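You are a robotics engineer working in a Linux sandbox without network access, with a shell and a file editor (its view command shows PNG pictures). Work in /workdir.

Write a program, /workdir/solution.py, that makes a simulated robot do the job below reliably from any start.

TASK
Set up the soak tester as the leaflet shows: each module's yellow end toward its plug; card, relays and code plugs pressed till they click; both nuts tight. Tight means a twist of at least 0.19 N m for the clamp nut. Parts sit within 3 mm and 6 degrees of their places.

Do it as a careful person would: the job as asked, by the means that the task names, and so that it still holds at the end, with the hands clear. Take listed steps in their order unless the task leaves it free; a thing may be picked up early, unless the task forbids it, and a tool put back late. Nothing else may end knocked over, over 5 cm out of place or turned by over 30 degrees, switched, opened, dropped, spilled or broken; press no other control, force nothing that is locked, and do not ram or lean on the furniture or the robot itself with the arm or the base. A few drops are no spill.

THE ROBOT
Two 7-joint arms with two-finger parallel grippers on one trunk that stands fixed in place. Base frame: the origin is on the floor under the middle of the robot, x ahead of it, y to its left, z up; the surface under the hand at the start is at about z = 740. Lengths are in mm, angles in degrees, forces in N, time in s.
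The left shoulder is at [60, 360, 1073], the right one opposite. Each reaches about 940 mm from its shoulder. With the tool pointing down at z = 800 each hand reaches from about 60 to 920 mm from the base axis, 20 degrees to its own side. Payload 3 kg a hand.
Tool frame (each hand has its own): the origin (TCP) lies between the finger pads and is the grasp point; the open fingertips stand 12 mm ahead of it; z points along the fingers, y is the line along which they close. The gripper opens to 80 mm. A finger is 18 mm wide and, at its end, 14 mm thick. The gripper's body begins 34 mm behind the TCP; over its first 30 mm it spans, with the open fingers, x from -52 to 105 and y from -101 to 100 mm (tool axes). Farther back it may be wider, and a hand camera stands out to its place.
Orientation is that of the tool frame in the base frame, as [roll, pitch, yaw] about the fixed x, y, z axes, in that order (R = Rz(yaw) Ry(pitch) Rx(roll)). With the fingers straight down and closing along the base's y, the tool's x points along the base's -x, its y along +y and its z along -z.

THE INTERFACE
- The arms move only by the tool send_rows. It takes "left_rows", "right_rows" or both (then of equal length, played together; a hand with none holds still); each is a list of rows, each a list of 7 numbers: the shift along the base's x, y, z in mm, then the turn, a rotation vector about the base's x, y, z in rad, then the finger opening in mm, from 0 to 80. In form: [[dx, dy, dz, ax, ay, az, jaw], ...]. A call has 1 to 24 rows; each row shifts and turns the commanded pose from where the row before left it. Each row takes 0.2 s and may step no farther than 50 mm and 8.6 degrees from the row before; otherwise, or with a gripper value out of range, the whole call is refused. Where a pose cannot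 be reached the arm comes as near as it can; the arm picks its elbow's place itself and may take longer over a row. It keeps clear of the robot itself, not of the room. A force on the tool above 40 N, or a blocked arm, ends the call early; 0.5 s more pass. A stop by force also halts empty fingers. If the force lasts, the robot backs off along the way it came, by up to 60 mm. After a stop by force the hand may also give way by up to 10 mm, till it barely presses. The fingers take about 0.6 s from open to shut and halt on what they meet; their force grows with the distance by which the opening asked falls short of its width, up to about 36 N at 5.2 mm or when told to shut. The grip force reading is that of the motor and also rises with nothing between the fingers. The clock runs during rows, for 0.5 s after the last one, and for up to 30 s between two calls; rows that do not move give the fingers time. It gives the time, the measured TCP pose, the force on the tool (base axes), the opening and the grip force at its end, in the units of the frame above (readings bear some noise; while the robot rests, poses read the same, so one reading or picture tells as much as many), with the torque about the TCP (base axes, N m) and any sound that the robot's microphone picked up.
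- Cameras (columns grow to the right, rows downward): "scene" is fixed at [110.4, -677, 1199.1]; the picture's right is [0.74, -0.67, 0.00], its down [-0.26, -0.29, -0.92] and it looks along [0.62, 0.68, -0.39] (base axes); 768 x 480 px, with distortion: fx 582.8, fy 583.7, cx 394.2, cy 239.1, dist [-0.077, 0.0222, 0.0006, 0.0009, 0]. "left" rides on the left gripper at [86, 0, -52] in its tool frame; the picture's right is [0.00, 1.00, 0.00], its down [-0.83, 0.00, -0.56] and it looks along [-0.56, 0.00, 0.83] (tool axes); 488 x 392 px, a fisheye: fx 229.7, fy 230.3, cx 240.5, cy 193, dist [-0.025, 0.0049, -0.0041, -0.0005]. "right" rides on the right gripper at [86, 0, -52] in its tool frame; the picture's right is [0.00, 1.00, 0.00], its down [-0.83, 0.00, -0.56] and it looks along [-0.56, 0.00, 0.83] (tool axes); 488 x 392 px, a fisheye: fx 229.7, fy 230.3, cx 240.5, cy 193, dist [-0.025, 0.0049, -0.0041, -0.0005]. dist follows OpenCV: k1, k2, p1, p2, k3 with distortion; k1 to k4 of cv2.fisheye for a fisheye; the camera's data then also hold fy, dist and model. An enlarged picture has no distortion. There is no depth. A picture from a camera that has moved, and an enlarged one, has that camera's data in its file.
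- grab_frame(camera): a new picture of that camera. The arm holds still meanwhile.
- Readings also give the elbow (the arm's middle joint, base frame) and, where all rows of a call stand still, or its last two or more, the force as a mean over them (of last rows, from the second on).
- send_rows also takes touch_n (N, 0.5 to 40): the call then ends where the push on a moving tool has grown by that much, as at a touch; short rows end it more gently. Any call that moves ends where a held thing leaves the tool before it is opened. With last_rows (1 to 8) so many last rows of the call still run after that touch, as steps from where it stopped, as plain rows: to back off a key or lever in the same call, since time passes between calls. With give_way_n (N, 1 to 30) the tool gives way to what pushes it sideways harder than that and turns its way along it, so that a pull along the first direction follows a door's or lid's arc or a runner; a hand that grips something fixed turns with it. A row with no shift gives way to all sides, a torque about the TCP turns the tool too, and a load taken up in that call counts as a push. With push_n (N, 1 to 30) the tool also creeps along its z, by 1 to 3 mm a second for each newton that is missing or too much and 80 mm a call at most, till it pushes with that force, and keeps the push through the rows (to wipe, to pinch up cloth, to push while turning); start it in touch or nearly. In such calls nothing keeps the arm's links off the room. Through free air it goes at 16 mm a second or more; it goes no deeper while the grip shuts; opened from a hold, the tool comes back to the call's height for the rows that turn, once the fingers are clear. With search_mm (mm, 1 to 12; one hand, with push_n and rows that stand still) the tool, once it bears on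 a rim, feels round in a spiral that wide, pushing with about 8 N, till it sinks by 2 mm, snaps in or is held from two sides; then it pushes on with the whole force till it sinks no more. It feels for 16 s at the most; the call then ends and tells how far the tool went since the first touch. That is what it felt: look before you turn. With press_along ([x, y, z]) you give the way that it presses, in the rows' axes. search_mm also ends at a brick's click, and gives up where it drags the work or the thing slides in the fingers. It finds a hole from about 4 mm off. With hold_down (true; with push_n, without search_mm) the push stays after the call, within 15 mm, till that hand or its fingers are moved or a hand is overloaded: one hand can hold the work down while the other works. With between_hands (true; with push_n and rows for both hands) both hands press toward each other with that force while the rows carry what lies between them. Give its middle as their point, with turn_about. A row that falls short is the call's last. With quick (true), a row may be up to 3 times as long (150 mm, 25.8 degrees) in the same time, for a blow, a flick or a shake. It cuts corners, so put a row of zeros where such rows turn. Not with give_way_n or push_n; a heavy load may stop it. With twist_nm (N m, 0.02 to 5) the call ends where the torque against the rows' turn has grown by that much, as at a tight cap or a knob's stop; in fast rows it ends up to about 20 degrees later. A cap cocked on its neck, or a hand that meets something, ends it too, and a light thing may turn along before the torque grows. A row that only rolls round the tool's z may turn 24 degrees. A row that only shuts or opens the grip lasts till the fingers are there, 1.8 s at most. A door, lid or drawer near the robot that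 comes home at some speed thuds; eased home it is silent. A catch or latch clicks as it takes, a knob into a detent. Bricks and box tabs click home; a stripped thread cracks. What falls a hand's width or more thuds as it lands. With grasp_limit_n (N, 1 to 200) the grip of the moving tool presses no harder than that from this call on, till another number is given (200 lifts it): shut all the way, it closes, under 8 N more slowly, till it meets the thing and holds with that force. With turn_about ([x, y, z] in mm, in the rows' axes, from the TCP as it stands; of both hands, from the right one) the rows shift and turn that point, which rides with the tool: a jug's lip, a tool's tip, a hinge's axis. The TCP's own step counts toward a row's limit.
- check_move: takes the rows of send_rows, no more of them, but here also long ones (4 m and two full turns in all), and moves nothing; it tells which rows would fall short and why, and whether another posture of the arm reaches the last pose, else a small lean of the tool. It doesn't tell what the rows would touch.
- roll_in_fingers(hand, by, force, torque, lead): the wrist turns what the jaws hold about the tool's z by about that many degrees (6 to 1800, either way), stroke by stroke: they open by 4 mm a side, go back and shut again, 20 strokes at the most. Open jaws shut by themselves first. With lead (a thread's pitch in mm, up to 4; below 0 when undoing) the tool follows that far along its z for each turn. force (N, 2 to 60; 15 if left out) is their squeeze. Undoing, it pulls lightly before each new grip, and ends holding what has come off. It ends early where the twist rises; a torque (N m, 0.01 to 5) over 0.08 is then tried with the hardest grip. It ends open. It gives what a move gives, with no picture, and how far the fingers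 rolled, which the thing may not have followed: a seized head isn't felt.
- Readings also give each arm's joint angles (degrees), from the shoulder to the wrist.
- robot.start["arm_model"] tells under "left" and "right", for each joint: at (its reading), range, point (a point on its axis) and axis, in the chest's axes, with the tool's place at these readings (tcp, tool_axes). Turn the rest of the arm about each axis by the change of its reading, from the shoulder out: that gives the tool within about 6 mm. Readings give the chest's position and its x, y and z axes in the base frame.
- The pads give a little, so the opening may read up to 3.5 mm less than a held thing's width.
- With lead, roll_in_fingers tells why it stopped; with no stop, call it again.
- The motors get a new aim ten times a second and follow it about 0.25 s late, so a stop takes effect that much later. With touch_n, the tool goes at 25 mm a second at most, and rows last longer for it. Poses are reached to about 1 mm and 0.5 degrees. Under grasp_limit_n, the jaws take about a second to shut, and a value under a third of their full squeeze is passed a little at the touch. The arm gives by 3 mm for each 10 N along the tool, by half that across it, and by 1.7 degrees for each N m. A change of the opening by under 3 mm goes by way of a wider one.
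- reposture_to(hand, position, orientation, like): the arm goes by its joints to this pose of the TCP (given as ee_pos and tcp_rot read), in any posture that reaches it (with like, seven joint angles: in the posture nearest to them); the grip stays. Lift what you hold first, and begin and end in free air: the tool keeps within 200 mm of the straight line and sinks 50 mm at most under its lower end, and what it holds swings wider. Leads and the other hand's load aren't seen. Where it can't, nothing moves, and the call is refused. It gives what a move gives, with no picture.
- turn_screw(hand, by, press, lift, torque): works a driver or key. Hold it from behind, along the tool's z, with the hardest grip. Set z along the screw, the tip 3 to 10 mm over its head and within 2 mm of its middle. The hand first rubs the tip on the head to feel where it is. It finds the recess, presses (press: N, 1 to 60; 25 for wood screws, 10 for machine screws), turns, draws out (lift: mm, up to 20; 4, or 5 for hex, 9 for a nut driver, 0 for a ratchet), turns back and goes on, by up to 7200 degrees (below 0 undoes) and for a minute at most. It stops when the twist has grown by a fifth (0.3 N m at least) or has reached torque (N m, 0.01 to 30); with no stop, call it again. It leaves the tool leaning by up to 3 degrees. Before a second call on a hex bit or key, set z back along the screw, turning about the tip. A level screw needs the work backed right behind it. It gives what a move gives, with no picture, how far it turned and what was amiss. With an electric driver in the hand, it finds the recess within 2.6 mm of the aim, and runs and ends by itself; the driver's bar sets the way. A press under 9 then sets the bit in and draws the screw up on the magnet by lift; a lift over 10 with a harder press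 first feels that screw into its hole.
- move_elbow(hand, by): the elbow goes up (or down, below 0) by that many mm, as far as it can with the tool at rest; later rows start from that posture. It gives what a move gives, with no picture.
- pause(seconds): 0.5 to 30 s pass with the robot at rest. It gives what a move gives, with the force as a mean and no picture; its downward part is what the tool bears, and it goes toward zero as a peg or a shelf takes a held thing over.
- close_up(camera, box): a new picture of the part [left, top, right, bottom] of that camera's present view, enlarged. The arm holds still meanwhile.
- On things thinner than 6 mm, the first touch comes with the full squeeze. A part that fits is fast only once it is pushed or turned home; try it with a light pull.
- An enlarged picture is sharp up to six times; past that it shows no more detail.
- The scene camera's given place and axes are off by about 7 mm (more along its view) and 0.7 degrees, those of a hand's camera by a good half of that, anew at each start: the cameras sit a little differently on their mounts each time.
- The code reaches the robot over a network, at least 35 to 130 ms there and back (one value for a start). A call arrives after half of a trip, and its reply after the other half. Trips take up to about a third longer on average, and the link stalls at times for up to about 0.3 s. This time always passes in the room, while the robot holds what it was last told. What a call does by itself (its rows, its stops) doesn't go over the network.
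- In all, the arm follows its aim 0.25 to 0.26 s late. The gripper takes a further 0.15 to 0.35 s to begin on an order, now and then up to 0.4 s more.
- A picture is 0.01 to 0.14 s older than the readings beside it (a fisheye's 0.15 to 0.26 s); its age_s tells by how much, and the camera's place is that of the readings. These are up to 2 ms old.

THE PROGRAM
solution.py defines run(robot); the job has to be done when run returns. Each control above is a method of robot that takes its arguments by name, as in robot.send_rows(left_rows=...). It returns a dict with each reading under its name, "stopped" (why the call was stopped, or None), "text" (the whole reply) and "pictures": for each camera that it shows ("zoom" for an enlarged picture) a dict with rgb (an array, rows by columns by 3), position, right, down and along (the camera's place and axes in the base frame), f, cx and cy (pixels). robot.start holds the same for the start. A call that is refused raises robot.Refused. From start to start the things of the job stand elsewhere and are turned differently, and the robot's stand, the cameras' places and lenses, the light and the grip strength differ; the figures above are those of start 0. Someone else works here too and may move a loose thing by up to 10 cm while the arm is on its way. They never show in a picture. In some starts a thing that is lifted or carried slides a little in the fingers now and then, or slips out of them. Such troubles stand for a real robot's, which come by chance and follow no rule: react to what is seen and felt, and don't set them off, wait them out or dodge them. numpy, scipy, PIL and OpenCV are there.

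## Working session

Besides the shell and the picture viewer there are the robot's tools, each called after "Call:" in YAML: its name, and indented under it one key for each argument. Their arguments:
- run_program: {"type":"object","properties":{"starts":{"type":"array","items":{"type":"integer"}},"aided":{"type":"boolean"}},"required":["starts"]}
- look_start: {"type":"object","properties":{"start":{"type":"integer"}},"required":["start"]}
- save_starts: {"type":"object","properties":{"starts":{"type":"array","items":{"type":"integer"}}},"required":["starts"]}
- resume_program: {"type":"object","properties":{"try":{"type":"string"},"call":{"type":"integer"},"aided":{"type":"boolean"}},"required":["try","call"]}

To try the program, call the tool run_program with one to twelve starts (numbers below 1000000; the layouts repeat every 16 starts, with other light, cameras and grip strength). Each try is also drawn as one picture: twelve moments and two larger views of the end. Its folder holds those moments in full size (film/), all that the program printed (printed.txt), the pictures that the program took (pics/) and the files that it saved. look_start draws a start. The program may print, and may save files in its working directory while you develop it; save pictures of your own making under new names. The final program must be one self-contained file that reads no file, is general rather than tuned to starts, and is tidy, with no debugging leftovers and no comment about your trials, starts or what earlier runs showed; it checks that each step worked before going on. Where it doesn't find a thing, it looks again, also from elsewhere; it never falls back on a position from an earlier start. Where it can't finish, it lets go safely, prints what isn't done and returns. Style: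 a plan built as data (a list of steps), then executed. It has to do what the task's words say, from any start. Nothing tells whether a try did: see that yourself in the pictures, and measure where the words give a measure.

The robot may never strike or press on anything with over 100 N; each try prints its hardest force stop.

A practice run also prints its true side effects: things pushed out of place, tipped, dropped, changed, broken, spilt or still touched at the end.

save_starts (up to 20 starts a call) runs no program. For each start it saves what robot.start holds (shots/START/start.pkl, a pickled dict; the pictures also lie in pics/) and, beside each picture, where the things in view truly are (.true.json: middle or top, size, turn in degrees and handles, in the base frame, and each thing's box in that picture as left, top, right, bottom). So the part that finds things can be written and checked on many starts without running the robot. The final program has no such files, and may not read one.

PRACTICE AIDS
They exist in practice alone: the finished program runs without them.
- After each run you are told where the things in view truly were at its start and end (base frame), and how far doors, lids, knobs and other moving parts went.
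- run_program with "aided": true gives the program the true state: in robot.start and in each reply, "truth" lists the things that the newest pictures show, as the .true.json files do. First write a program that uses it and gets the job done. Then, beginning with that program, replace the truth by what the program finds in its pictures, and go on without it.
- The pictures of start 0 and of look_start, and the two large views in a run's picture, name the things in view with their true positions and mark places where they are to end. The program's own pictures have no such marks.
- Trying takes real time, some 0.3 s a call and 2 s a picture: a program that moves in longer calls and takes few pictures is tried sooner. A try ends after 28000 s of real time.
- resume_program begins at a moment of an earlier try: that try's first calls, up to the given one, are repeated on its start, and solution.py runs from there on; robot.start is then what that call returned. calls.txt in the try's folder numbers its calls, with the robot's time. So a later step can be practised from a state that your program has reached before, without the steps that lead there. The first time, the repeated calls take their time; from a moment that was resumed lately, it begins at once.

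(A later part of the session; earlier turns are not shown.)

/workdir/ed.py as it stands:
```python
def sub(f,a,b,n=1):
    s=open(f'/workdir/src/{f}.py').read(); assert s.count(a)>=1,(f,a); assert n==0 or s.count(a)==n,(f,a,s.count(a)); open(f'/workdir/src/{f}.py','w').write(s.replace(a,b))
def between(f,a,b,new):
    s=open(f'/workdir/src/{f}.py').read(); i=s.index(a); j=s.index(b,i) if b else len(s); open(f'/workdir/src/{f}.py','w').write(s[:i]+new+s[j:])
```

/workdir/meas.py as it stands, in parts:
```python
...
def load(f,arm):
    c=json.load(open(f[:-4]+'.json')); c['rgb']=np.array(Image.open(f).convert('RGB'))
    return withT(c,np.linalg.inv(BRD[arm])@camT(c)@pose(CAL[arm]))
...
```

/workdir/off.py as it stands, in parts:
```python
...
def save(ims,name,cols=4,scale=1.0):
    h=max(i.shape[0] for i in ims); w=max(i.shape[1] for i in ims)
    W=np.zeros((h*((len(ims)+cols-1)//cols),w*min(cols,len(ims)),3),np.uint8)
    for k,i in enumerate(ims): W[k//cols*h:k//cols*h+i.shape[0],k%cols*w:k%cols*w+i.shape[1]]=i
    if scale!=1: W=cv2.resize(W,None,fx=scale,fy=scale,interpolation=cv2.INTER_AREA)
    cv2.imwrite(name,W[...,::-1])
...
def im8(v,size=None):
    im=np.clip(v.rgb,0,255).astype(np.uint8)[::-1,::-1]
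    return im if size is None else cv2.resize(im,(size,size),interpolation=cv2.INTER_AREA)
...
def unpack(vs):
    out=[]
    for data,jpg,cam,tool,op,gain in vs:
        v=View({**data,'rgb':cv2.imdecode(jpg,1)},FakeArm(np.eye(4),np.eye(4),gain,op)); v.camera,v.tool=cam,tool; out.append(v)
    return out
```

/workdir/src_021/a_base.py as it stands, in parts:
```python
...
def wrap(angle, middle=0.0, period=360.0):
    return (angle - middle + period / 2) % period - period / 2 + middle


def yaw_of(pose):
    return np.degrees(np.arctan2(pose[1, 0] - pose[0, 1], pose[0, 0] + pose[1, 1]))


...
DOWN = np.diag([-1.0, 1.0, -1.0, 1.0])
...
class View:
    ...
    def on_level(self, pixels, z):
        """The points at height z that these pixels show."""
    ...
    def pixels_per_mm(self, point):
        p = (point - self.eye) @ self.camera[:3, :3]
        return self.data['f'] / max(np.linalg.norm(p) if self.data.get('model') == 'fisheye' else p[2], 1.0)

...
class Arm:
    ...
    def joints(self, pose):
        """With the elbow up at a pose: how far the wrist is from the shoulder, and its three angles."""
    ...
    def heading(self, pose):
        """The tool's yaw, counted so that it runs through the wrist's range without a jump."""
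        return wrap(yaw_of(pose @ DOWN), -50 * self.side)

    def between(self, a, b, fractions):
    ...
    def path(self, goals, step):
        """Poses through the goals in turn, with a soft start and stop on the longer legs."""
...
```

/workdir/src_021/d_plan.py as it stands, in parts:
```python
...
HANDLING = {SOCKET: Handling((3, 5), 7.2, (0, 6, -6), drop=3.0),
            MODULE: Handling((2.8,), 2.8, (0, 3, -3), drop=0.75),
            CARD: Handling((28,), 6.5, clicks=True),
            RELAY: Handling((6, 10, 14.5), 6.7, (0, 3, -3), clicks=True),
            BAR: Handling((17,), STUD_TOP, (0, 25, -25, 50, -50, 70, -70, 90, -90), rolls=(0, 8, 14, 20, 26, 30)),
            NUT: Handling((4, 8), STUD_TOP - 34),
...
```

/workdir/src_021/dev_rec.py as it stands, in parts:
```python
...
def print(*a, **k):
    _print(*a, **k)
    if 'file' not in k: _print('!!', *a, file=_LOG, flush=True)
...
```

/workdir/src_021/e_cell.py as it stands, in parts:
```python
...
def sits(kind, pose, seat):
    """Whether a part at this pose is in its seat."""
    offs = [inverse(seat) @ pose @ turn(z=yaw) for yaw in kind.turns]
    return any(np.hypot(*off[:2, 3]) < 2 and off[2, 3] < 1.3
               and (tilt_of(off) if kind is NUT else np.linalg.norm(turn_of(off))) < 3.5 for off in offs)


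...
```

```bash
cd /workdir && sed -n 341,700p src/e_cell.py; cat src/dev_fault.py src/dev_rec.py src/dev_run.py off.py
```

```text
        earlier = steps[:max(n for n, step in enumerate(steps) if step.kind is part.kind)]
        return (taking_cost(self.arms, part, self.solids(part)) + 8
                < taking_cost(self.arms, part, TESTER + self.holder + self.leaflet
                              + [box.at(step.seat) for step in earlier for box in step.kind.solids]))

    def from_lying(self, part, step):
        """The next carry of a part that has fallen over or is hemmed in; it has to be able to go on from there."""
        kind, solids = part.kind, self.solids(part)
        leg = flat_card_leg(self.arms, part, step.seat, solids) if kind is CARD else None
        if leg:
            return leg
        legs = list(islice(righting_legs(self.arms, part, solids), 24))
        for leg in legs:
            after = Part(kind, grounded(kind, levelled(kind, leg.goal)))
            if kind is CARD:
                onward = flat_card_leg(self.arms, after, step.seat, solids)
            else:
                onward = not after.astray or leg.grip.pinch or next(righting_legs(self.arms, after, solids), None)
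            if onward:
                return leg
        return legs[0] if legs else None

    def choose(self, step):
        """The next carry for a step. A part that has gone astray comes first, since it may be in the way."""
        loose = self.loose(step.kind)
        for parts in [[part] for part in loose if part.astray] + [[part for part in loose if not part.astray]]:
            leg = self.toward_seat(parts, step)
            for part in parts:
                leg = leg or self.from_lying(part, step)
            if leg:
                return leg
        raise Trouble(f'no {step.kind.name} is within reach')

    # ---- taking and putting

    def take(self, leg):
        """Looks at the part from three sides, grips it and lifts it clear."""
        arm, part, grip, pose = leg.arm, leg.part, leg.grip, leg.start
        kind, solids = part.kind, self.solids(part)
        self.use(arm)
        rise = grip.back(pose, kind.corners(pose)[:, 2].max() + TIP + 14 - (pose @ grip.tool)[2, 3])
        first, second = self.viewpoints(arm, kind, pose, rise @ pose @ grip.tool, solids)
        self.travel(arm, first, jaw=80)
        views = [arm.close_up(kind.corners(pose), 14)]
        pose = self.measure(views, part, pose, (6, 3, 1.5, 0.7))
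        self.travel(arm, second)
        views.append(arm.close_up(kind.corners(pose)))
        pose = self.measure(views, part, pose, (3, 1.5, 0.7))
        arm.set_jaw(grip.width + leg.play)
        self.travel(arm, rise @ pose @ grip.tool)
        views.append(arm.close_up(kind.corners(pose)))
        part.pose = pose = self.measure(views, part, pose, (1.5, 0.8, 0.5, 0.4))
        arm.move(shift(z=arm.overhang) @ pose @ grip.tool, step=6, touch_n=8)
        width = arm.set_jaw(0)
        if not (grip.width / 2 if grip.pinch else grip.width - 5) < width < grip.width + 2:
            raise Trouble(f'the fingers did not close on the {kind.name}')
        view = arm.close_up(kind.corners(pose), 6)
        held = grip.centred(inverse(view.tool) @ pose)
        found = self.look_in_hand(view, part, held)
        log('  grip', width, (view.tool @ (found.pose - held))[:3, 3], turn_of(found.pose @ inverse(held)), round(found.share, 2))  #DBG
        dump('take', kind.name, views + [view], pose)  #DBG
        self.load = Load(leg, found.pose, found.share, width)
        arm.move(shift(z=16 if kind is CARD or part.astray else 8) @ arm.aim, step=5)

    def check_load(self):
        """Makes sure that the part is still in the fingers, and notes how it has slid there."""
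        load = self.load
        arm, part = load.leg.arm, load.leg.part
        if abs(arm.reading('width') - load.width) > 3:
            raise Trouble(f'the {part.kind.name} has left the fingers')
        view = arm.close_up(part.kind.corners(arm.pose @ load.held), 20)
        now = self.look_in_hand(view, part, load.held, (1, 0.6, 0.4))
        if now.share < 0.85 * load.share:
            slid = [inverse(view.tool) @ shift(z=-depth) @ view.tool @ load.held for depth in (0, 3, 6)]
            fits = [self.look_in_hand(view, part, held, (2.5, 1.5, 1, 0.6, 0.4)) for held in slid]
            now = max([now, *fits], key=lambda found: found.count)
        if now.share < 0.65 * load.share or part.kind is CARD and load.leg.grip.rough:
            log('  PIVOT?', round(now.share, 2))  #DBG
            now = self.look_in_hand(view, part, now.pose, pivoting=True)
        log('  hand', (view.tool @ (now.pose - load.held))[:3, 3], turn_of(now.pose @ inverse(load.held)), round(now.share, 2), arm.reading('width'))  #DBG
        dump('hand', part.kind.name, [view], view.tool @ load.held)  #DBG
        if now.share > 0.6 * load.share:
            load.held = now.pose

    def height_over(self, goal):
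        return (self.load.leg.arm.pose @ self.load.held)[2, 3] - goal[2, 3]

    def let_go(self, goal):
        """Opens the fingers a little and draws the hand up."""
        load, self.load = self.load, None
        arm, part = load.leg.arm, load.leg.part
        arm.set_jaw(load.width + 5)
        part.pose = goal
        arm.move(load.leg.grip.back(goal, np.ptp(part.kind.corners(goal)[:, 2]) + 18) @ arm.aim, step=8)

    def set_down(self, goal):
        """Puts the load on the bench; let go at a slant, it tips onto a face."""
        load = self.load
        arm, part = load.leg.arm, load.leg.part
        height = 16 if part.kind is CARD else 9
        self.travel(arm, shift(z=height) @ goal @ inverse(load.held))
        self.check_load()
        arm.move(shift(z=height - 2) @ goal @ inverse(load.held), step=3)
        arm.feel(height + 4, 3)
        log('  down', round(self.height_over(goal), 2), arm.reading('joint angles').round())  #DBG
        self.let_go(goal)
        if part.astray:
            part.pose = grounded(part.kind, levelled(part.kind, goal))

    def guide_in(self, seat):
        """Lowers the load onto its guides, trying round about if it lands beside them."""
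        load = self.load
        arm, kind = load.leg.arm, load.leg.part.kind
        how, solids = HANDLING[kind], self.solids(load.leg.part)
        tool = seat @ inverse(load.held)
        release = next((lift for lift in np.arange(0, how.drop, 0.25)
                        if room_for_hand(shift(z=lift - arm.overhang) @ tool, load.width + 5, solids) > 0.7), how.drop)
        for n, across in enumerate(SEARCH):
            if n % 3 == 2:
                self.check_load()
                tool = seat @ inverse(load.held)
            aim = shift(*apply(turn(z=yaw_of(tool @ DOWN)), [*across, 0])) @ tool
            for height in (5, 3.5, 2)[n > 0:]:
                arm.move(shift(z=how.entry + height) @ aim, step=2)
            log('  over', across, (arm.pose - aim)[:2, 3], end='')  #DBG
            arm.feel(how.entry + 2 - (release - 0.5 if release else -3), 10 if how.clicks else 8)
            log(' left', round(self.height_over(seat), 2), 'of', release, (arm.pose - aim)[:2, 3], arm.reading('wrist_force'), arm.heard)  #DBG
            if 'snap' in arm.heard or self.height_over(seat) < max(how.entry - 3, 2):
                return release
            arm.move(shift(z=how.entry + 4 - self.height_over(seat)) @ arm.aim, step=2)
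        raise Trouble(f'the {kind.name} does not go in')

    def press_home(self, seat):
        arm = self.load.leg.arm
        for force in (15, 22, 30):
            if 'snap' not in arm.heard:
                arm.feel(self.height_over(seat) + 0.7 * force, force)
                log('  press', force, round(self.height_over(seat), 2), arm.heard)  #DBG
        if 'snap' not in arm.heard:
            raise Trouble('no click was heard')

    def screw_on(self, seat):
        """Sets the nut on its stud, turns it till the thread has caught, and runs it down."""
        load = self.load
        arm = load.leg.arm
        yaws = arm.stroke(seat @ inverse(load.held))
        for height, step in ((8, 40), (5, 2), (3.5, 2), (2, 2)):
            arm.move(shift(z=HANDLING[NUT].entry + height) @ seat @ turn(z=yaws[0]) @ inverse(load.held), step=step)
        arm.feel(9, 4)
        log('  on stud', round(self.height_over(seat), 2), (arm.pose @ load.held - seat)[:2, 3], arm.reading('wrist_force'), CALLS[0], yaws[0], yaws[-1])  #DBG
        arm.play([arm.aim @ turn(z=yaws[0] - yaw) for yaw in yaws], push_n=5)
        arm.restart()
        log('  caught', round(self.height_over(seat), 2), (arm.pose @ load.held - seat)[:2, 3], arm.reading('wrist_force'), arm.reply['stopped'])  #DBG
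        for _ in range(6):
            arm.command('roll_in_fingers', hand=arm.name, by=1500, force=20, torque=0.15, lead=NUT_LEAD)
            arm.restart()
            log('  roll', round(self.height_over(seat), 2), arm.reply['stopped'], arm.reply['fingers rolled'], arm.reply['strokes'], arm.reading('width'), arm.heard)  #DBG
            if arm.reading('width') < NUT.size[0] - 5:
                raise Trouble('the nut has left its stud')
            if arm.reply['stopped'] and self.height_over(seat) < 2.5:
                break
        arm.jaw = load.width = NUT.size[0] + 10

    def inspect(self, arm, part):
        """Looks from two sides whether a part lies as it should."""
        kind, seat, solids = part.kind, part.pose, self.solids(part)
        views = [arm.close_up(kind.corners(seat), 12)]
        self.travel(arm, self.viewpoints(arm, kind, seat, arm.aim, solids)[1])
        views.append(arm.close_up(kind.corners(seat), 12))
        found = fit(views, kind, seat, (2, 2, 2, 4, 4, 0.01 if kind is NUT else 4), (3, 1.5, 0.8, 0.5), solids)
        log('  seated', (inverse(seat) @ found.pose)[:3, 3], turn_of(inverse(seat) @ found.pose), round(found.share, 2))  #DBG
        dump('seated', kind.name, views, seat)  #DBG
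        if found.share < 0.5 or not sits(kind, found.pose, seat):
            self.lose(part, seat)
            raise Trouble(f'the {kind.name} does not lie right')

    def put_in(self, seat):
        """Puts the load in its place and makes sure that it sits there."""
        load = self.load
        arm, part, how = load.leg.arm, load.leg.part, HANDLING[load.leg.part.kind]
        self.travel(arm, shift(z=how.entry + 8) @ seat @ inverse(load.held))
        self.check_load()
        arm.heard = ''
        if part.kind is NUT:
            self.screw_on(seat)
        else:
            release = self.guide_in(seat)
            if how.clicks:
                self.press_home(seat)
            elif self.height_over(seat) > release + 1:
                arm.feel(self.height_over(seat) - release + 6, 12)
                log('  more', round(self.height_over(seat), 2))  #DBG
        part.seated = how.clicks
        self.let_go(seat)
        if not how.clicks:
            self.inspect(arm, part)
            part.seated = True

    def put_back(self):
        """Puts the load down where it came from, or else on a free spot."""
        load = self.load
        arm, part, grip = load.leg.arm, load.leg.part, load.leg.grip
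        kind, solids = part.kind, self.solids(part)
        if over_plate((arm.pose @ load.held)[:3, 3]):
            arm.move(shift(z=HANDLING[kind].entry + 8) @ arm.aim, step=4)
        places = places_to_lie(arm, kind, grip, best_way_to_lie(kind, grip)[1], solids, arm.aim[:2, 3])
        self.set_down(next(places, part.pose) if part.astray else part.pose)

    def recover(self):
        """After trouble: gets the hand empty and clear."""
        arm, load = self.busy, self.load
        arm.play([arm.aim] * 3)
        if load and abs(arm.reading('width') - load.width) < 3:
            try:
                self.put_back()
            except OutOfReach:
                self.park(arm)
                raise
            self.lose(load.leg.part, load.leg.part.pose)
            return
        if load:
            log('LOST', load.leg.part.kind.name, 'from', load.leg.start[:3, 3], 'stop', arm.aim[:3, 3], 'call', CALLS[0], arm.heard)  #DBG
            self.lose(load.leg.part, arm.pose @ load.held)
        self.load = None
        arm.set_jaw(arm.reading('width') + 6)
        with suppress(OutOfReach):
            arm.move(shift(z=max(0, 90 - arm.aim[2, 3])) @ arm.aim, step=10)

    # ---- the steps of the plan

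    def carry(self, leg):
        log(leg.part.kind.name, 'call', CALLS[0], leg.arm.name, 'final' if leg.final else 'via', leg.goal[:2, 3], leg.goal[2, :3], round(leg.cost, 1), leg.start[:2, 3], round(yaw_of(leg.start)), 'pinch' if leg.grip.pinch else 'grip', round(leg.grip.width, 1), leg.grip.tool[:3, 3], turn_of(leg.grip.tool @ DOWN).round())  #DBG
        try:
            self.take(leg)
            (self.put_in if leg.final else self.set_down)(leg.goal)
        except Trouble:
            leg.arm.mishaps.append(leg.start @ leg.grip.tool)
            raise
        if not leg.final and (tilt_of(leg.goal) > 1 or tilt_of(leg.start) > 30):
            self.review(leg.part)

    def gather(self, step):
        """Brings to the front those parts that the filled tester would screen off."""
        for _ in range(CARRIES):
            legs = (self.to_front(part) or part.astray and self.from_lying(part, step)
                    for part in self.loose(step.kind) if part.astray or self.blocked_later(part))
            leg = next(filter(None, legs), None)
            if not leg:
                return
            self.carry(leg)

    def install(self, step):
        """Brings a part to its seat, in as many carries as it takes."""
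        for _ in range(CARRIES):
            for part in self.parts:
                if part.kind is step.kind and sits(step.kind, part.pose, step.seat):
                    part.seated = part.seated or not HANDLING[step.kind].clicks
                    if part.seated:
                        return
            self.carry(self.choose(step))
        raise Trouble(f'the {step.kind.name} does not come to stand')

    def tighten(self, step):
        """Turns a nut that is down with the hardest grip, until the wrist feels enough twist."""
        arm = max(self.arms, key=lambda arm: arm.side * step.seat[1, 3])
        start = step.seat @ tool_pose((0, 0, 16), 30 - 50 * arm.side)
        self.use(arm)
        self.travel(arm, shift(z=30) @ start, jaw=NUT.size[0] + 12)
        for torque in NUT_TORQUES:
            arm.move(start, step=6, touch_n=8)
            if abs(arm.set_jaw(0) - NUT.size[0]) > 4:
                raise Trouble('the nut is not on its stud')
            twists = []
            for _ in range(3):
                arm.play([arm.aim])
                twists.append(arm.reading('wrist_torque')[2])
            stopped = arm.play([start @ turn(z=3 * k) for k in range(1, 25)],
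                               twist_nm=max(torque - float(np.mean(twists)), 0.1))
            log('  twist', torque, np.round(twists, 2), stopped and stopped[:90], arm.reading('wrist_torque')[2], arm.reading('grasp_force'), arm.heard)  #DBG
            arm.set_jaw(NUT.size[0] + 12)
            if stopped and 'torque' in stopped:
                arm.move(shift(z=45) @ arm.aim, step=8)
                return
        raise Trouble('the nut does not come tight')

    def carry_out(self, step):
        """Does one step of the plan, in several attempts if need be."""
        for attempt in range(ATTEMPTS):
            try:
                if attempt:
                    self.recover()
                    self.take_stock(step.kind, attempt - 1)
                getattr(self, step.action)(step)
                return
            except Trouble as trouble:
                print(f'{step.name}: {str(trouble)[:110]}')
                log('TROUBLE call', CALLS[0], self.busy.pose[:3, 3], self.busy.heard, self.busy.reading('joint angles').round())  #DBG
                if attempt > 4:  #DBG
                    break  #DBG
        raise Trouble(f'{step.name}: given up')

    def stand_down(self):
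        """Puts down what is held and takes the hands out of the way."""
        for action in (self.recover, lambda: self.park(self.busy)) if self.busy else ():
            try:
                action()
            except Trouble as trouble:
                print(trouble)


def run(robot):
    cell, left_to_do = Cell(robot), list(PLAN)
    try:
        cell.prepare()
        cell.survey()
        while left_to_do:
            cell.carry_out(left_to_do[0])
            del left_to_do[0]
    except Trouble as trouble:
        print(trouble)
        print('not done:', ', '.join(f'{step.action} {step.name}' for step in left_to_do))
    cell.stand_down()


FAULT = {'socket': 0.1, 'module': 0.2, 'card': 0.8, 'relay': 0.2, 'clamp bar': 0.8, 'nut': 0.3}
def run(robot):
    robot = Rec(robot)
    cell = Cell(robot)
    cell.prepare()
    cell.survey()
    rng = np.random.default_rng(int(abs(cell.arms[0].correction[0, 3]) * 1e6))
    real_travel, dropped = cell.travel, []
    def travel(arm, goal, jaw=None):
        load = cell.load
        if not load or rng.random() > FAULT.get(load.leg.part.kind.name, 0.2) * 0.25 ** dropped.count(step.name):
            return real_travel(arm, goal, jaw)
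        dropped.append(step.name)
        real = arm.move; got = []
        arm.move = lambda *goals, **kw: got.extend(goals)
        real_travel(arm, goal); del arm.move
        poses = arm.path(got, 25); k = int(rng.integers(min(2, len(poses) - 1), max(len(poses) - 1, 3)))
        axes = arm.frame[:3, :3]; poses = poses[:min(k + 4, len(poses))]
        if len(poses) > 24: arm.play(poses[:-24]); k -= len(poses) - 24; poses = poses[-24:]
        rows = [np.r_[axes @ (b - a)[:3, 3], axes @ np.radians(turn_of(b @ inverse(a))), 0 if i < k else load.width + 3] for i, (a, b) in enumerate(zip([arm.aim, *poses], poses))]
        arm.command('send_rows', **{f'{arm.name}_rows': np.round(rows, 5).tolist()}); arm.restart()
        arm.set_jaw(load.width + 6)
        raise Trouble('test drop')
    cell.travel = travel
    try:
        for step in PLAN[SKIP:]:
            keep(cell)
            cell.carry_out(step)
    except Trouble as trouble:
        print('NOT DONE', trouble)
    cell.stand_down()


# ---- development recorder
import pickle as _pk, zlib as _zl
np.set_printoptions(precision=2, suppress=True, linewidth=200)
CALLS = [0]
_LOG = open('log.txt', 'w'); _DUMP = open('dump.pkl', 'wb'); _PICS = {}
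def log(*a, **k): print(*a, **k, file=_LOG, flush=True)
_print = print
def print(*a, **k):
    _print(*a, **k)
    if 'file' not in k: _print('!!', *a, file=_LOG, flush=True)
def dump(tag, name, views, pose):
    _pk.dump((tag, name, [(v.data['call'], v.camera, v.tool, v.opening, v.gain) for v in views], pose), _DUMP); _DUMP.flush()
class Rec:
    def __init__(s, robot):
        s._r = robot; s.start = robot.start; s.Refused = robot.Refused; s._f = open('rec.pkl', 'wb'); s._save('start', {}, robot.start)
    def _save(s, name, kw, r):
        for p in r.get('pictures', {}).values(): p['call'] = CALLS[0]
        r = dict(r); r['pictures'] = {k: {**p, 'rgb': cv2.imencode('.jpg', np.asarray(p['rgb']), [cv2.IMWRITE_JPEG_QUALITY, 97, cv2.IMWRITE_JPEG_SAMPLING_FACTOR, cv2.IMWRITE_JPEG_SAMPLING_FACTOR_444])[1]} for k, p in r.get('pictures', {}).items()}
        _pk.dump((name, kw, r), s._f); s._f.flush()
    def __getattr__(s, name):
        f = getattr(s._r, name)
        def call(**kw):
            r = f(**kw); CALLS[0] += 1; s._save(name, kw, r); return r
        return call

RESUME = None
SKIP = 0
_STATES = open('states.pkl', 'wb')
def keep(cell):
    arms = [{k: v for k, v in vars(a).items() if k != 'robot'} for a in cell.arms]
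    for a in arms:
        a['reply'] = {k: v for k, v in a['reply'].items() if k != 'pictures'}
        a['first_picture'] = {**a['first_picture'], 'rgb': np.zeros_like(a['first_picture']['rgb'])}
    box = lambda bs: [(b.pose, b.half, b.radius) for b in bs]
    st = dict(call=CALLS[0], arms=arms, parts=[(p.kind.name, {k: v for k, v in vars(p).items() if k != 'kind'}) for p in cell.parts], holder=box(cell.holder), leaflet=box(cell.leaflet), busy=cell.arms.index(cell.busy))
    _pk.dump((CALLS[0], _zl.compress(_pk.dumps(st))), _STATES); _STATES.flush()
def resumed(robot):
    if RESUME is None: return None
    import base64
    st = _pk.loads(_zl.decompress(base64.b64decode(RESUME)))
    real = Arm.__init__; Arm.__init__ = lambda s, r, n: None
    cell = Cell(robot); Arm.__init__ = real
    for a, d in zip(cell.arms, st['arms']): vars(a).update(d); a.robot = robot
    names = {k.name: k for k in KINDS}
    cell.parts = [Part(names[n], **d) for n, d in st['parts']]
    cell.holder = [Box(*b) for b in st['holder']]; cell.leaflet = [Box(*b) for b in st['leaflet']]; cell.busy = cell.arms[st['busy']]
    log('resumed at', st['call'])
    return cell


def run(robot):
    robot = Rec(robot)
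    cell = resumed(robot)
    try:
        if cell is None:
            cell = Cell(robot)
            cell.prepare()
            cell.survey()
        for step in PLAN[SKIP:]:
            keep(cell)
            cell.carry_out(step)
    except Trouble as trouble:
        print('NOT DONE', trouble)
    cell.stand_down()
# offline helpers
import pickle, glob, json, time
log=print
for _f in ('a_base','b_tester','c_parts','c_strays','d_plan'): exec(open(f'/workdir/src/{_f}.py').read())
np.set_printoptions(precision=2, suppress=True, linewidth=170)
class FakeArm:
    def __init__(s,corr,frame,gain=np.ones(3),w=80): s.correction,s.frame,s.gain,s.w=corr,frame,gain,w
    def reading(s,what): return s.w
def surveys():
    for d in sorted(glob.glob('runs/009_*')+glob.glob('runs/010_*')):
        S=pickle.load(open(d+'/survey.pkl','rb')); n=int(d.split('start')[1]); out={}
        for arm in ('left','right'):
            pics,corr,tester=S[arm]
            g=bench_gain(View(pics[3],FakeArm(corr,np.eye(4))))
            out[arm]=([View(p,FakeArm(corr,tester,g)) for p in pics],tester)
        yield n,out,json.load(open(f'shots/{n}/pics/000_scene.true.json'))['things']
def draw(view,items,solids=()):
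    im=np.clip(view.rgb,0,255).astype(np.uint8).copy()
    for kind,pose in items:
        for sh in kind.shapes:
            p,n=outline_of(view,kind,sh,pose,solids)
            if len(p):
                for q in view.project(apply(pose,p)): cv2.circle(im,tuple(int(round(a)) for a in q),0,(255,0,255),-1)
    return im[::-1,::-1]
def save(ims,name,cols=4,scale=1.0):
    h=max(i.shape[0] for i in ims); w=max(i.shape[1] for i in ims)
    W=np.zeros((h*((len(ims)+cols-1)//cols),w*min(cols,len(ims)),3),np.uint8)
    for k,i in enumerate(ims): W[k//cols*h:k//cols*h+i.shape[0],k%cols*w:k%cols*w+i.shape[1]]=i
    if scale!=1: W=cv2.resize(W,None,fx=scale,fy=scale,interpolation=cv2.INTER_AREA)
    cv2.imwrite(name,W[...,::-1])
from PIL import Image
CAL0={'right':np.array([-0.13,-2.17,1.51,-0.11,0.05,-0.47]),'left':np.array([0.74,2.38,6.02,-0.07,-0.21,-0.08])}
BRD0={'right':nudge(np.array([779.67,-50.77,754.11,0,0,0.1])),'left':nudge(np.array([780.18,-50.61,753.39,0,0,-0.05]))}
def load4(k,arm):
    f=f'runs/004_start0/pics/{k:03d}_zoom'; c=json.load(open(f+'.json')); c['rgb']=np.array(Image.open(f+'.png').convert('RGB'))
    return View(c,FakeArm(nudge(CAL0[arm]),BRD0[arm],np.ones(3)*1.05))
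def records(d):
    out=[]
    with open(sorted(glob.glob(f'runs/{d}*'))[0]+'/rec.pkl','rb') as f:
        while True:
            try: out.append(pickle.load(f))
            except EOFError: return out
def pic(R,i):
    p=list(R[i][2]['pictures'].values())[0]
    return {**p,'rgb':cv2.imdecode(p['rgb'],1)}
KN={k.name:k for k in KINDS}; KN['bar']=BAR
def dumps(d,R=None):
    R=R or records(d); out=[]
    with open(sorted(glob.glob(f'runs/{d}*'))[0]+'/dump.pkl','rb') as f:
        while True:
            try: tag,name,vs,pose=pickle.load(f)
            except EOFError: return out
            views=[]
            for call,cam,tool,op,gain in vs:
                v=View(pic(R,call),FakeArm(np.eye(4),np.eye(4),gain,op)); v.camera,v.tool=cam,tool; v.call=call; v.arm=R[call][1]['camera']; views.append(v)
            out.append((tag,KN[name],views,pose))
def cell_of(d,call=None):
    import zlib,types
    g=globals()
    if 'Cell' not in g or True:
        g.setdefault('CALLS',[0]); g['dump']=lambda *a:None
        exec(open('/workdir/src/e_cell.py').read(),g)
    f=open(sorted(glob.glob(f'runs/{d}*'))[0]+'/states.pkl','rb'); S={}
    while True:
        try: c,z=pickle.load(f); S[c]=z
        except EOFError: break
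    st=pickle.loads(zlib.decompress(S[call or min(S)]))
    real=Arm.__init__; Arm.__init__=lambda s,r,n:None; cell=Cell(None); Arm.__init__=real
    for a,dd in zip(cell.arms,st['arms']): a.mishaps=[]; vars(a).update(dd)
    cell.parts=[Part(KN[n],dd['pose'],dd['seated']) for n,dd in st['parts']]; cell.lost_near={}
    cell.holder=[Box(*b) for b in st['holder']]; cell.leaflet=[Box(*b) for b in st['leaflet']]; cell.busy=cell.arms[st['busy']]
    return cell
def strays():
    out=[]
    for n,k,vs,info in pickle.load(open('/tmp/strays.pkl','rb')):
        views=[]
        for data,cam,tool,op,gain in vs:
            v=View(data,FakeArm(np.eye(4),np.eye(4),gain,op)); v.camera,v.tool=cam,tool; views.append(v)
        out.append((n,KN[k],views,info))
    return out
def im8(v,size=None):
    im=np.clip(v.rgb,0,255).astype(np.uint8)[::-1,::-1]
    return im if size is None else cv2.resize(im,(size,size),interpolation=cv2.INTER_AREA)
def pick(d,want,names=None):
    R=records(d); out=[]
    with open(sorted(glob.glob(f'runs/{d}*'))[0]+'/dump.pkl','rb') as f:
        while True:
            try: tag,name,vs,pose=pickle.load(f)
            except EOFError: return out
            if tag not in want or names and name not in names: continue
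            views=[]
            for call,cam,tool,op,gain in vs:
                v=View(pic(R,call),FakeArm(np.eye(4),np.eye(4),gain,op)); v.camera,v.tool=cam,tool; v.call=call; v.arm=R[call][1]['camera']; views.append(v)
            out.append((tag,KN[name],views,pose))
def tile(v,items=(),solids=(),size=300): return cv2.resize(draw(v,items,solids),(size,size),interpolation=cv2.INTER_AREA)
def unpack(vs):
    out=[]
    for data,jpg,cam,tool,op,gain in vs:
        v=View({**data,'rgb':cv2.imdecode(jpg,1)},FakeArm(np.eye(4),np.eye(4),gain,op)); v.camera,v.tool=cam,tool; out.append(v)
    return out
```

```bash
cd /workdir && ls -la /tmp/bars.pkl /tmp/strays.pkl; cat t3.py t.py t6.py; ls runs | tail -30; df -h /workdir | tail -1
```

```text
-rw-r--r-- 1 agent agent  44175181 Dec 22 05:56 /tmp/bars.pkl
-rw-r--r-- 1 agent agent 160402179 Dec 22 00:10 /tmp/strays.pkl
from off import *
import off,sys
L=pickle.load(open('/tmp/located.pkl','rb'))
cell=cell_of('016_start21'); PLAN=off.PLAN
holder=cell.holder; cell.holder=[]
for i in [int(a) for a in sys.argv[1:]] or range(len(L)):
    name,pose,kn=L[i]
    if pose is None: continue
    kind=KN[name]
    seats=[s for s in PLAN if s.kind is kind and s.action=='install' and not any(KN[a] is kind and gap(p,s.seat)<1 for a,p in kn)]
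    step=seats[0]
    part=Part(kind,pose)
    cell.parts=[Part(KN[a],p,True) for a,p in kn]+[part]
    t=time.time(); txt=[]
    for k in range(5):
        try: leg=cell.choose(step)
        except Trouble: txt.append('NONE'); break
        a,b=leg.start@leg.grip.tool,leg.goal@leg.grip.tool
        txt.append(f"{leg.arm.name[0]}{'F' if leg.final else ''} c{leg.cost:.0f} lean {tilt_of(a@DOWN):.0f}>{tilt_of(b@DOWN):.0f} up{tilt_of(leg.goal):.0f}")
        if leg.final: break
        part.pose=grounded(kind,levelled(kind,leg.goal))
    print(i,name,kind.middle(pose).round(),round(tilt_of(pose)),' | '.join(txt),f'{time.time()-t:.0f}s',flush=True)
from off import *
import off,collections,sys
S=strays(); out=pickle.load(open('/tmp/located.pkl','rb')); rng=np.random.default_rng(1); ims=[]
if len(sys.argv)==1: off.log=lambda *a,**k:None
for i in [int(a) for a in sys.argv[1:]] or range(len(S)):
    n,kind,views,(c,t,kn)=S[i]
    parts=[(KN[a],p) for a,p in kn]
    solids=TESTER+[b.at(p) for k,p in parts for b in k.solids]
    known=collections.defaultdict(list,black=TESTER[1:],green=[PLATE])
    for k,p in parts:
        for col in PAINT[k]: known[col]=known[col]+[k.box.at(p)]
    f=locate(views,kind,c+rng.normal(size=3)*6,known,solids)
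    out[i]=(kind.name,f,kn)
    ims+=[cv2.resize(draw(v,[(kind,f)]*(f is not None),solids),(300,300),interpolation=cv2.INTER_AREA) for v in views]
    if f is None: print(i,kind.name,'NONE'); continue
    err=kind.middle(f)-c
    if np.linalg.norm(err)>2.6 or abs(tilt_of(f)-t['tilt'])>1.2 or len(sys.argv)>1: print(i,kind.name,err.round(1),round(tilt_of(f)),t['tilt'])
pickle.dump(out,open('/tmp/located.pkl','wb')); save(ims[:20],'/tmp/a.png')
from off import *
import off,sys
RUNS={n%16:d for d,n in [(f'020_start{n}',n) for n in range(38,50)]+[(f'019_start{n}',n) for n in range(34,38)]}
for L in [int(a) for a in sys.argv[1:]] or range(16):
    cell=cell_of(RUNS[L]); t=time.time(); out=[]; total=0
    for part in list(cell.parts):
        if part.kind not in (SOCKET,CARD,BAR) and cell.blocked_later(part):
            leg=cell.to_front(part); out.append(f'EARLY {part.kind.name} {part.pose[:2,3].round()} '+(f'{leg.cost:.0f}->{leg.goal[:2,3]}' if leg else 'NONE'))
            if leg: part.pose=leg.goal; total+=1
    for step in off.PLAN:
        if step.action!='install': continue
        for n in range(4):
            try: leg=cell.choose(step)
            except Trouble as e: out.append(f'FAIL {step.name}'); break
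            total+=1
            if leg.cost>11 or tilt_of(leg.goal)>1: out.append(f'{step.name}:{leg.cost:.0f}{"" if leg.final else "v"}')
            leg.part.pose=leg.goal
            if leg.final: leg.part.seated=True; break
    print(L,total,'carries',round(time.time()-t),'s',*out,flush=True)
019_start32
019_start33
019_start34
019_start35
019_start36
019_start37
020_start38
020_start39
020_start40
020_start41
020_start42
020_start43
020_start44
020_start45
020_start46
020_start47
020_start48
020_start49
021_start50
021_start51
021_start52
021_start53
021_start54
021_start55
021_start56
021_start57
021_start58
021_start59
021_start60
021_start61
/dev/vda        252G  8.7G   73G  11% /
```

```bash
cd /workdir && mkdir -p keep && cp /tmp/bars.pkl /tmp/strays.pkl /tmp/located.pkl keep/ && cat > /tmp/e1.py <<'EOF'
import sys; sys.path.insert(0,'/workdir')
from ed import *
sub('a_base','''        return wrap(yaw_of(pose @ DOWN), -50 * self.side)
''','''        _, _, bend, spin = self.joints(pose)
        return wrap(yaw_of(pose @ DOWN), self.side * (spin if bend > 12 else -50))
''')
sub('e_cell','''                if part.kind is step.kind and sits(step.kind, part.pose, step.seat):
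                    part.seated = part.seated or not HANDLING[step.kind].clicks
                    if part.seated:
                        return
''','''                if part.kind is step.kind and sits(step.kind, part.pose, step.seat):
                    if part.seated or not HANDLING[step.kind].clicks:
                        part.pose, part.seated = step.seat, True
                        return
''')
EOF
python /tmp/e1.py; python - <<'EOF'
import sys; sys.path.insert(0,'/workdir')
from off import *
B=pickle.load(open('/tmp/bars.pkl','rb'))
for i,(n,call,vs,(pt,kn),sv) in enumerate(B): print(i,n,call,len(vs),pt.round(),len(kn),None if sv is None else len(sv), end=' | ')
EOF
```

```text
0 50 1127 4 [125. 260.   3.] 19 12 | 1 50 1198 4 [-130.  -55.   44.] 19 18 | 2 51 883 4 [-129.  180.    3.] 19 12 | 3 52 851 4 [173. 312.  -6.] 19 12 | 4 52 889 4 [172. 296.  -6.] 19 18 | 5 52 918 4 [173. 317.  -6.] 19 12 | 6 52 948 4 [173. 313.  -6.] 19 12 | 7 52 985 4 [171. 294.  -6.] 19 18 | 8 53 869 4 [-27.  13.   9.] 19 12 | 9 54 618 4 [-83. -79.  -6.] 19 12 | 10 54 628 4 [-126.  -40.   50.] 19 12 | 11 54 666 4 [-70. -68.  -6.] 19 18 | 12 54 675 4 [-126.  -40.   50.] 19 18 | 13 54 705 4 [-84. -77.  -6.] 19 12 | 14 54 715 4 [-126.  -40.   50.] 19 12 | 15 54 745 4 [ -83. -139.   -6.] 19 12 | 16 54 755 4 [-126.  -40.   50.] 19 12 | 17 54 792 4 [-73.  23.  -6.] 19 18 | 18 54 801 4 [-126.  -40.   50.] 19 18 | 19 55 1010 4 [118. 258.  -6.] 19 12 | 20 55 1053 4 [ 72. 289.  -6.] 19 12 | 21 55 1082 4 [-130.   40.   -2.] 19 None | 22 55 1112 4 [-130. -200.   -2.] 19 None | 23 55 1138 4 [-130. -200.   -2.] 19 None | 24 55 1181 4 [-119. -187.   -6.] 19 12 | 25 55 1208 4 [-130. -200.   -2.] 19 12 | 26 55 1236 4 [-190.  -80.   -2.] 19 None | 27 55 1261 4 [-190.  -40.   -2.] 19 None | 28 55 1286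 4 [-190.    0.   -2.] 19 None | 29 55 1311 4 [-190.    0.   -2.] 19 None | 30 55 1336 4 [-190.    0.   -2.] 19 None | 31 55 1361 4 [-190.    0.   -2.] 19 None | 32 55 1397 4 [-201.   32.   -6.] 19 18 | 33 55 1423 4 [-190.    0.   -2.] 19 None | 34 55 1448 4 [-190.    0.   -2.] 19 None | 35 55 1473 4 [-190.    0.   -2.] 19 None | 36 55 1498 4 [-190.    0.   -2.] 19 None | 37 55 1523 4 [-190.    0.   -2.] 19 None | 38 55 1548 4 [-190.    0.   -2.] 19 None | 39 55 1573 4 [-190.    0.   -2.] 19 None | 40 57 830 4 [-30. 302.   3.] 19 12 | 41 57 899 4 [-82.  -0.  58.] 19 18 | 42 57 928 4 [-129.   -1.    3.] 19 12 | 43 59 913 4 [-143.  -33.   45.] 19 18 | 44 59 942 4 [-143.  -33.   45.] 19 12 | 45 59 971 4 [-143.  -33.   45.] 19 12 | 46 59 1011 4 [-150. -116.   28.] 19 18 | 47 60 906 4 [117. 225.   3.] 19 12 | 48 60 965 4 [-122.  -83.    3.] 19 18 | 49 60 1008 4 [-125.   -3.    3.] 19 12 | 50 61 1163 4 [ 79. 317.   3.] 19 12 | 51 61 1219 4 [-126.  160.    3.] 19 18 | 
```

```bash
cd /workdir && cat > t7.py <<'EOF'
from off import *
B=pickle.load(open('/tmp/bars.pkl','rb'))
ims=[]
for i in (43,46,9,13,3):
    n,call,vs,(pt,kn),sv=B[i]
    ims+=[im8(v,300) for v in unpack(vs)]
save(ims,'/tmp/a.png')
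ims=[]
for i in (43,9,3):
    n,call,vs,(pt,kn),sv=B[i]
    V=unpack(sv)
    ims+=[cv2.resize(im8(v),(300,240) if v.data.get('model')=='fisheye' else (240,240),interpolation=cv2.INTER_AREA) for v in V[:12]]
save(ims,'/tmp/b.png',cols=6)
EOF
python t7.py
```

```text
(no output)
```

View /tmp/a.png

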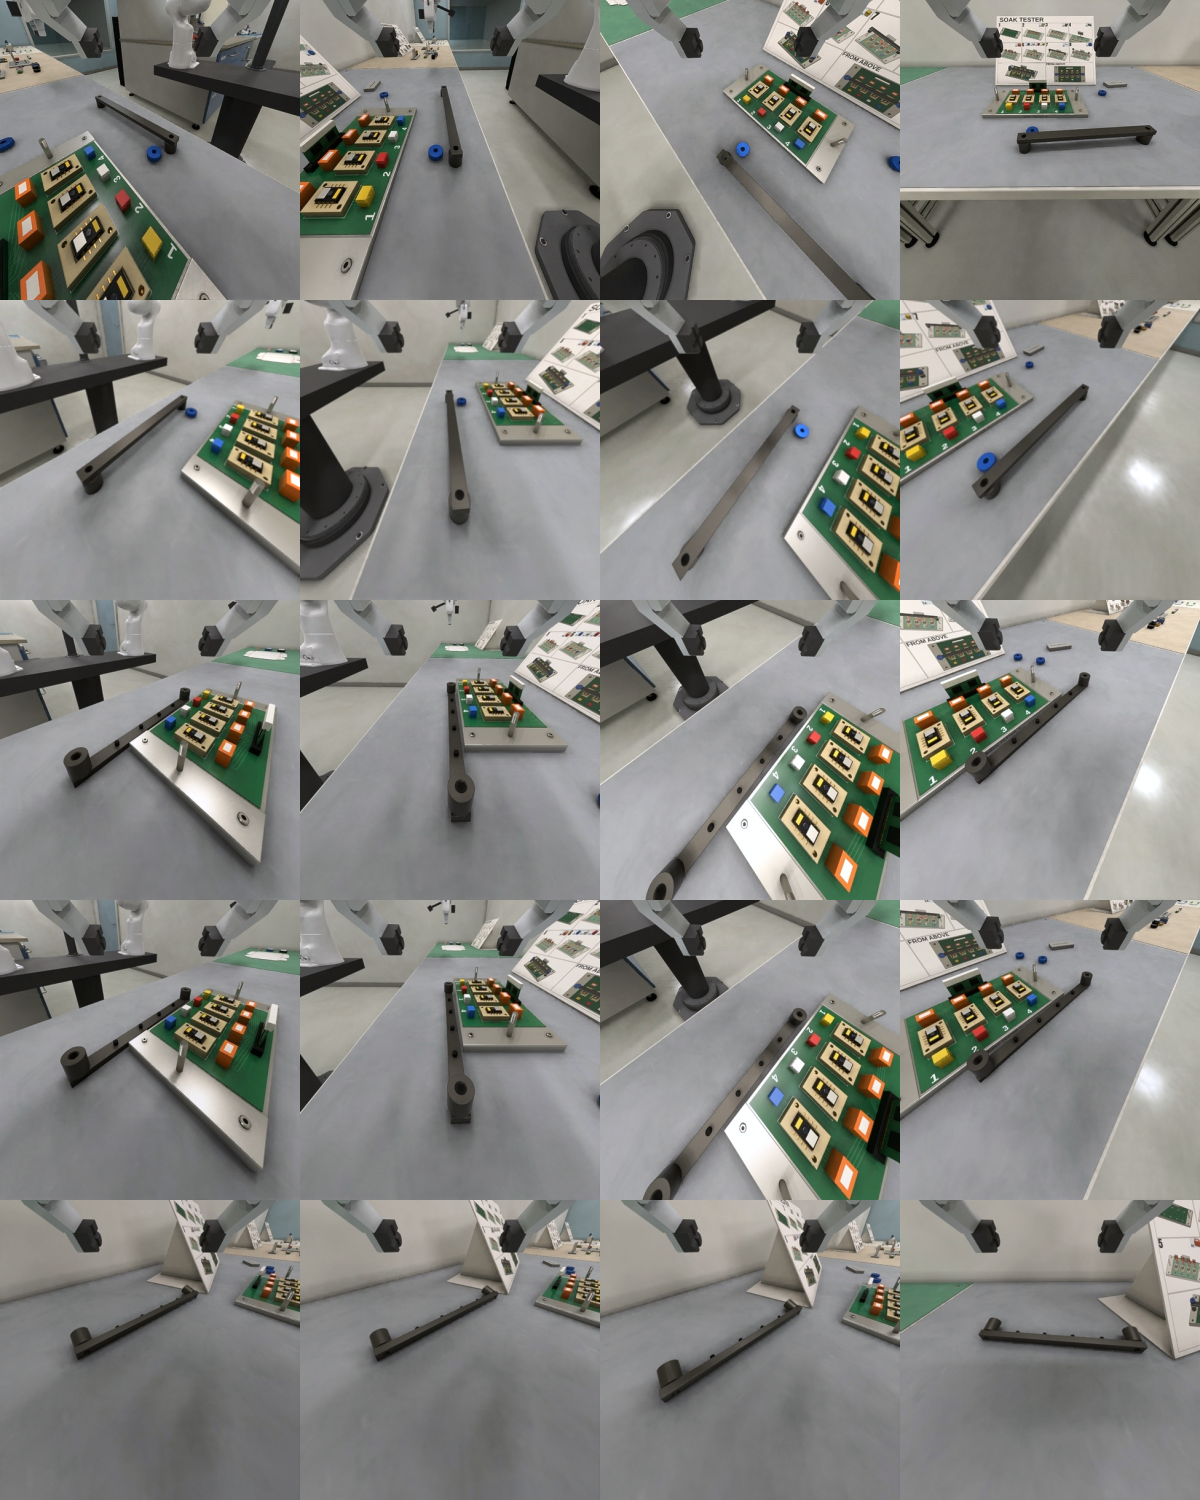

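View /tmp/b.png

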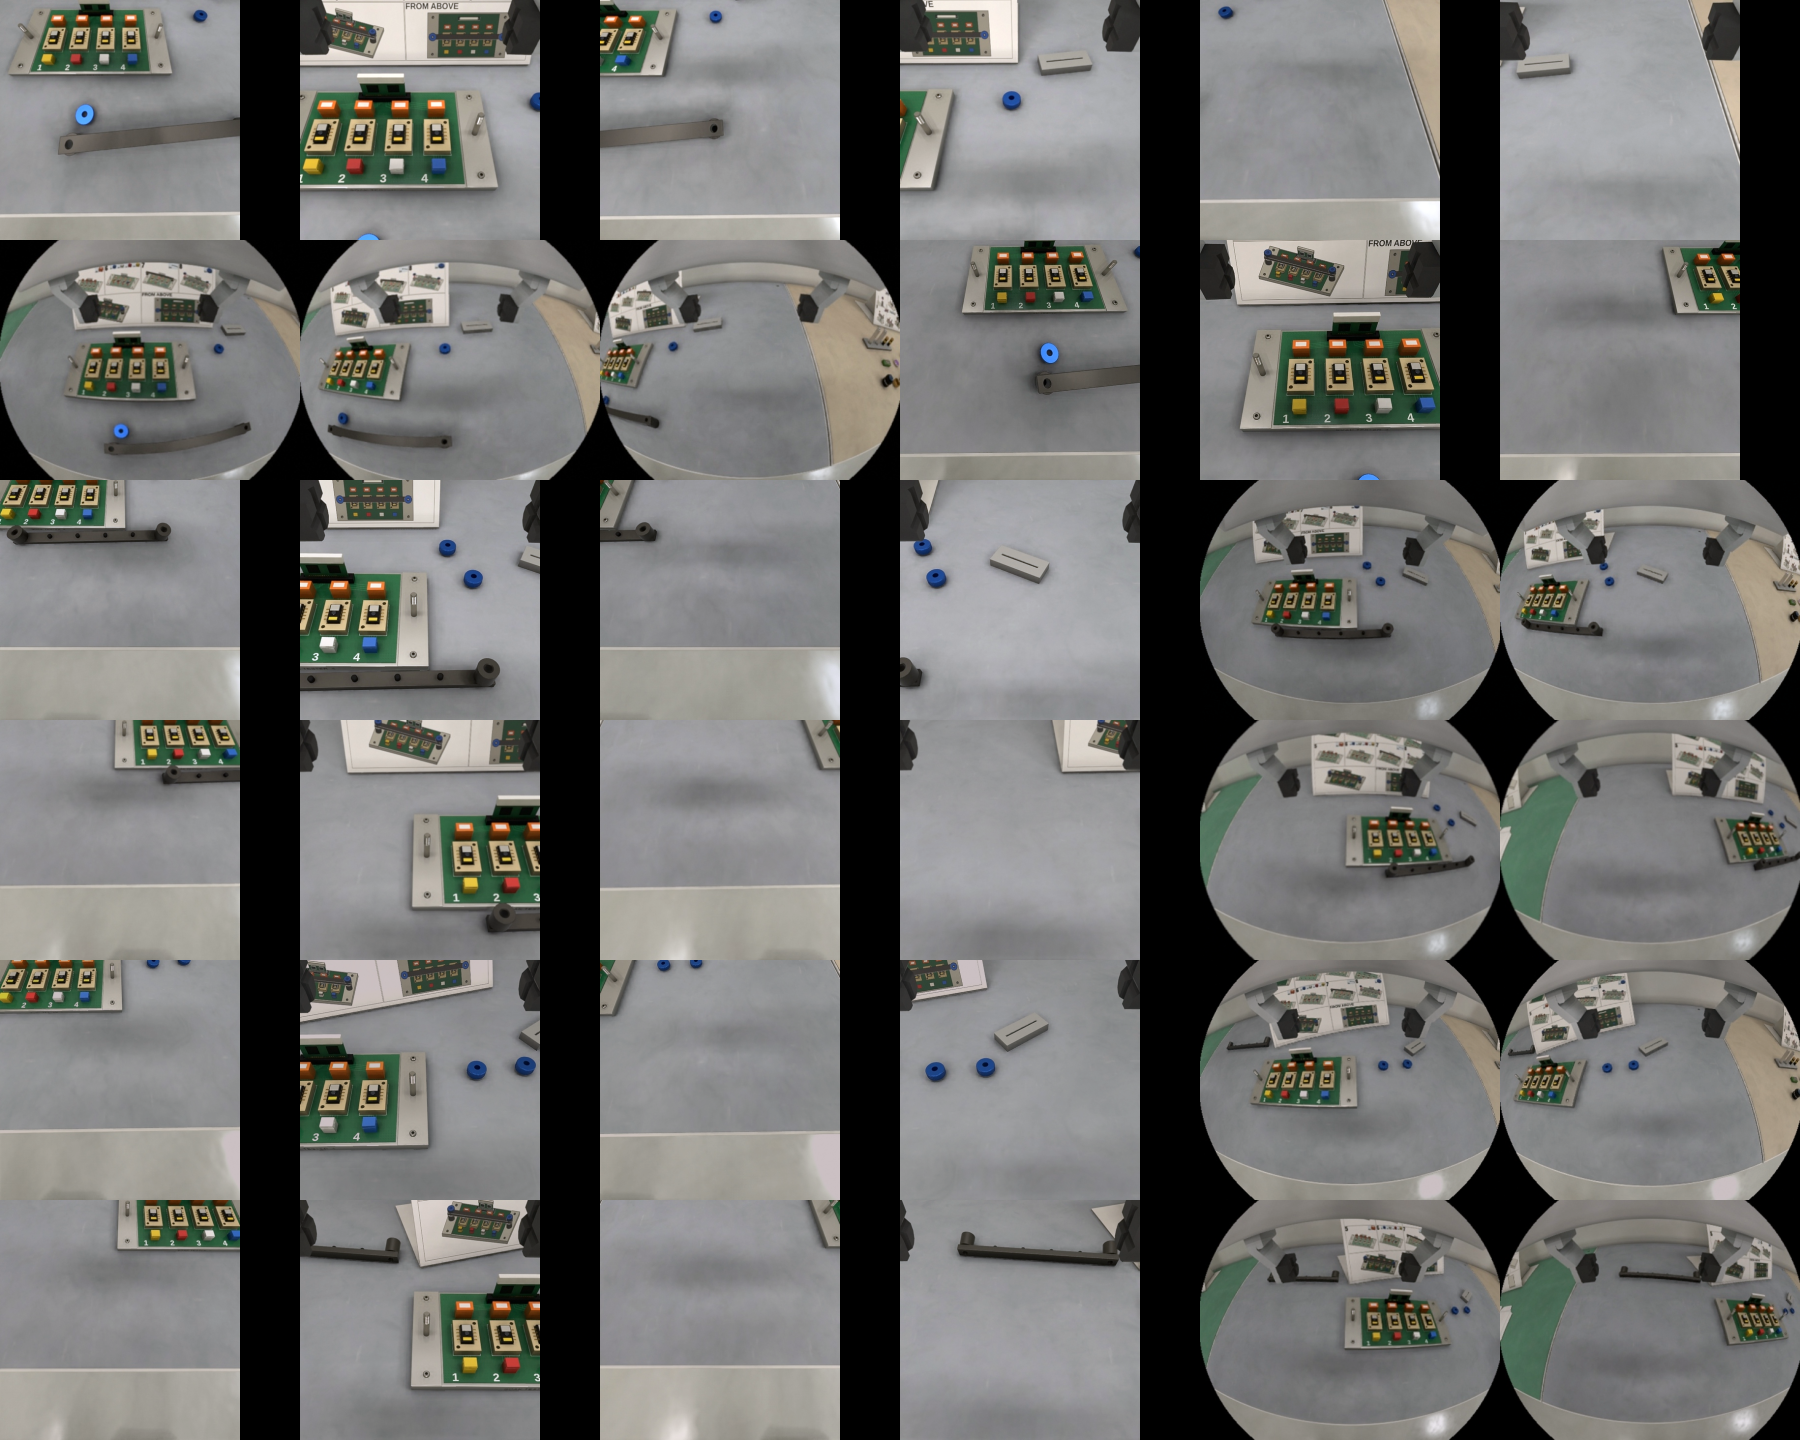

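```bash
cd /workdir && cat > t7.py <<'EOF'
from off import *
B=pickle.load(open('/tmp/bars.pkl','rb'))
def mask(v):
    rgb=cv2.GaussianBlur(v.rgb,(0,0),0.8)
    hue, chroma, value = cv2.split(cv2.cvtColor(rgb, cv2.COLOR_RGB2HSV))
    cell = max(1.0, 4 * v.pixels_per_mm(v.on_level(v.size / 2, 0)[0]))
    coarse = cv2.resize(np.minimum(value, 255).astype(np.uint8), None, fx=1 / cell, fy=1 / cell)
    around = cv2.resize(cv2.medianBlur(coarse, 15), value.shape[::-1])
    hue=wrap(hue,150)
    a=(value<62)&(chroma*value<22)
    b=(np.abs(hue-25)<35)&(chroma>0.06)&(chroma<0.35)&(value<0.97*around)&(value<135)
    im=np.clip(v.rgb,0,255).astype(np.uint8).copy(); im[b]=(255,0,255); im[a]=(0,255,255)
    return cv2.resize(im[::-1,::-1],(260,260),interpolation=cv2.INTER_AREA)
ims=[]
for i in (43,9,3,1,41,48):
    n,call,vs,(pt,kn),sv=B[i]
    V=unpack(vs); S=unpack(sv)
    ims+=[mask(v) for v in V[1:]+[S[0],S[2],S[len(S)//3],S[len(S)//2]]]
save(ims,'/tmp/a.png',cols=7)
EOF
python t7.py
```

```text
(no output)
```

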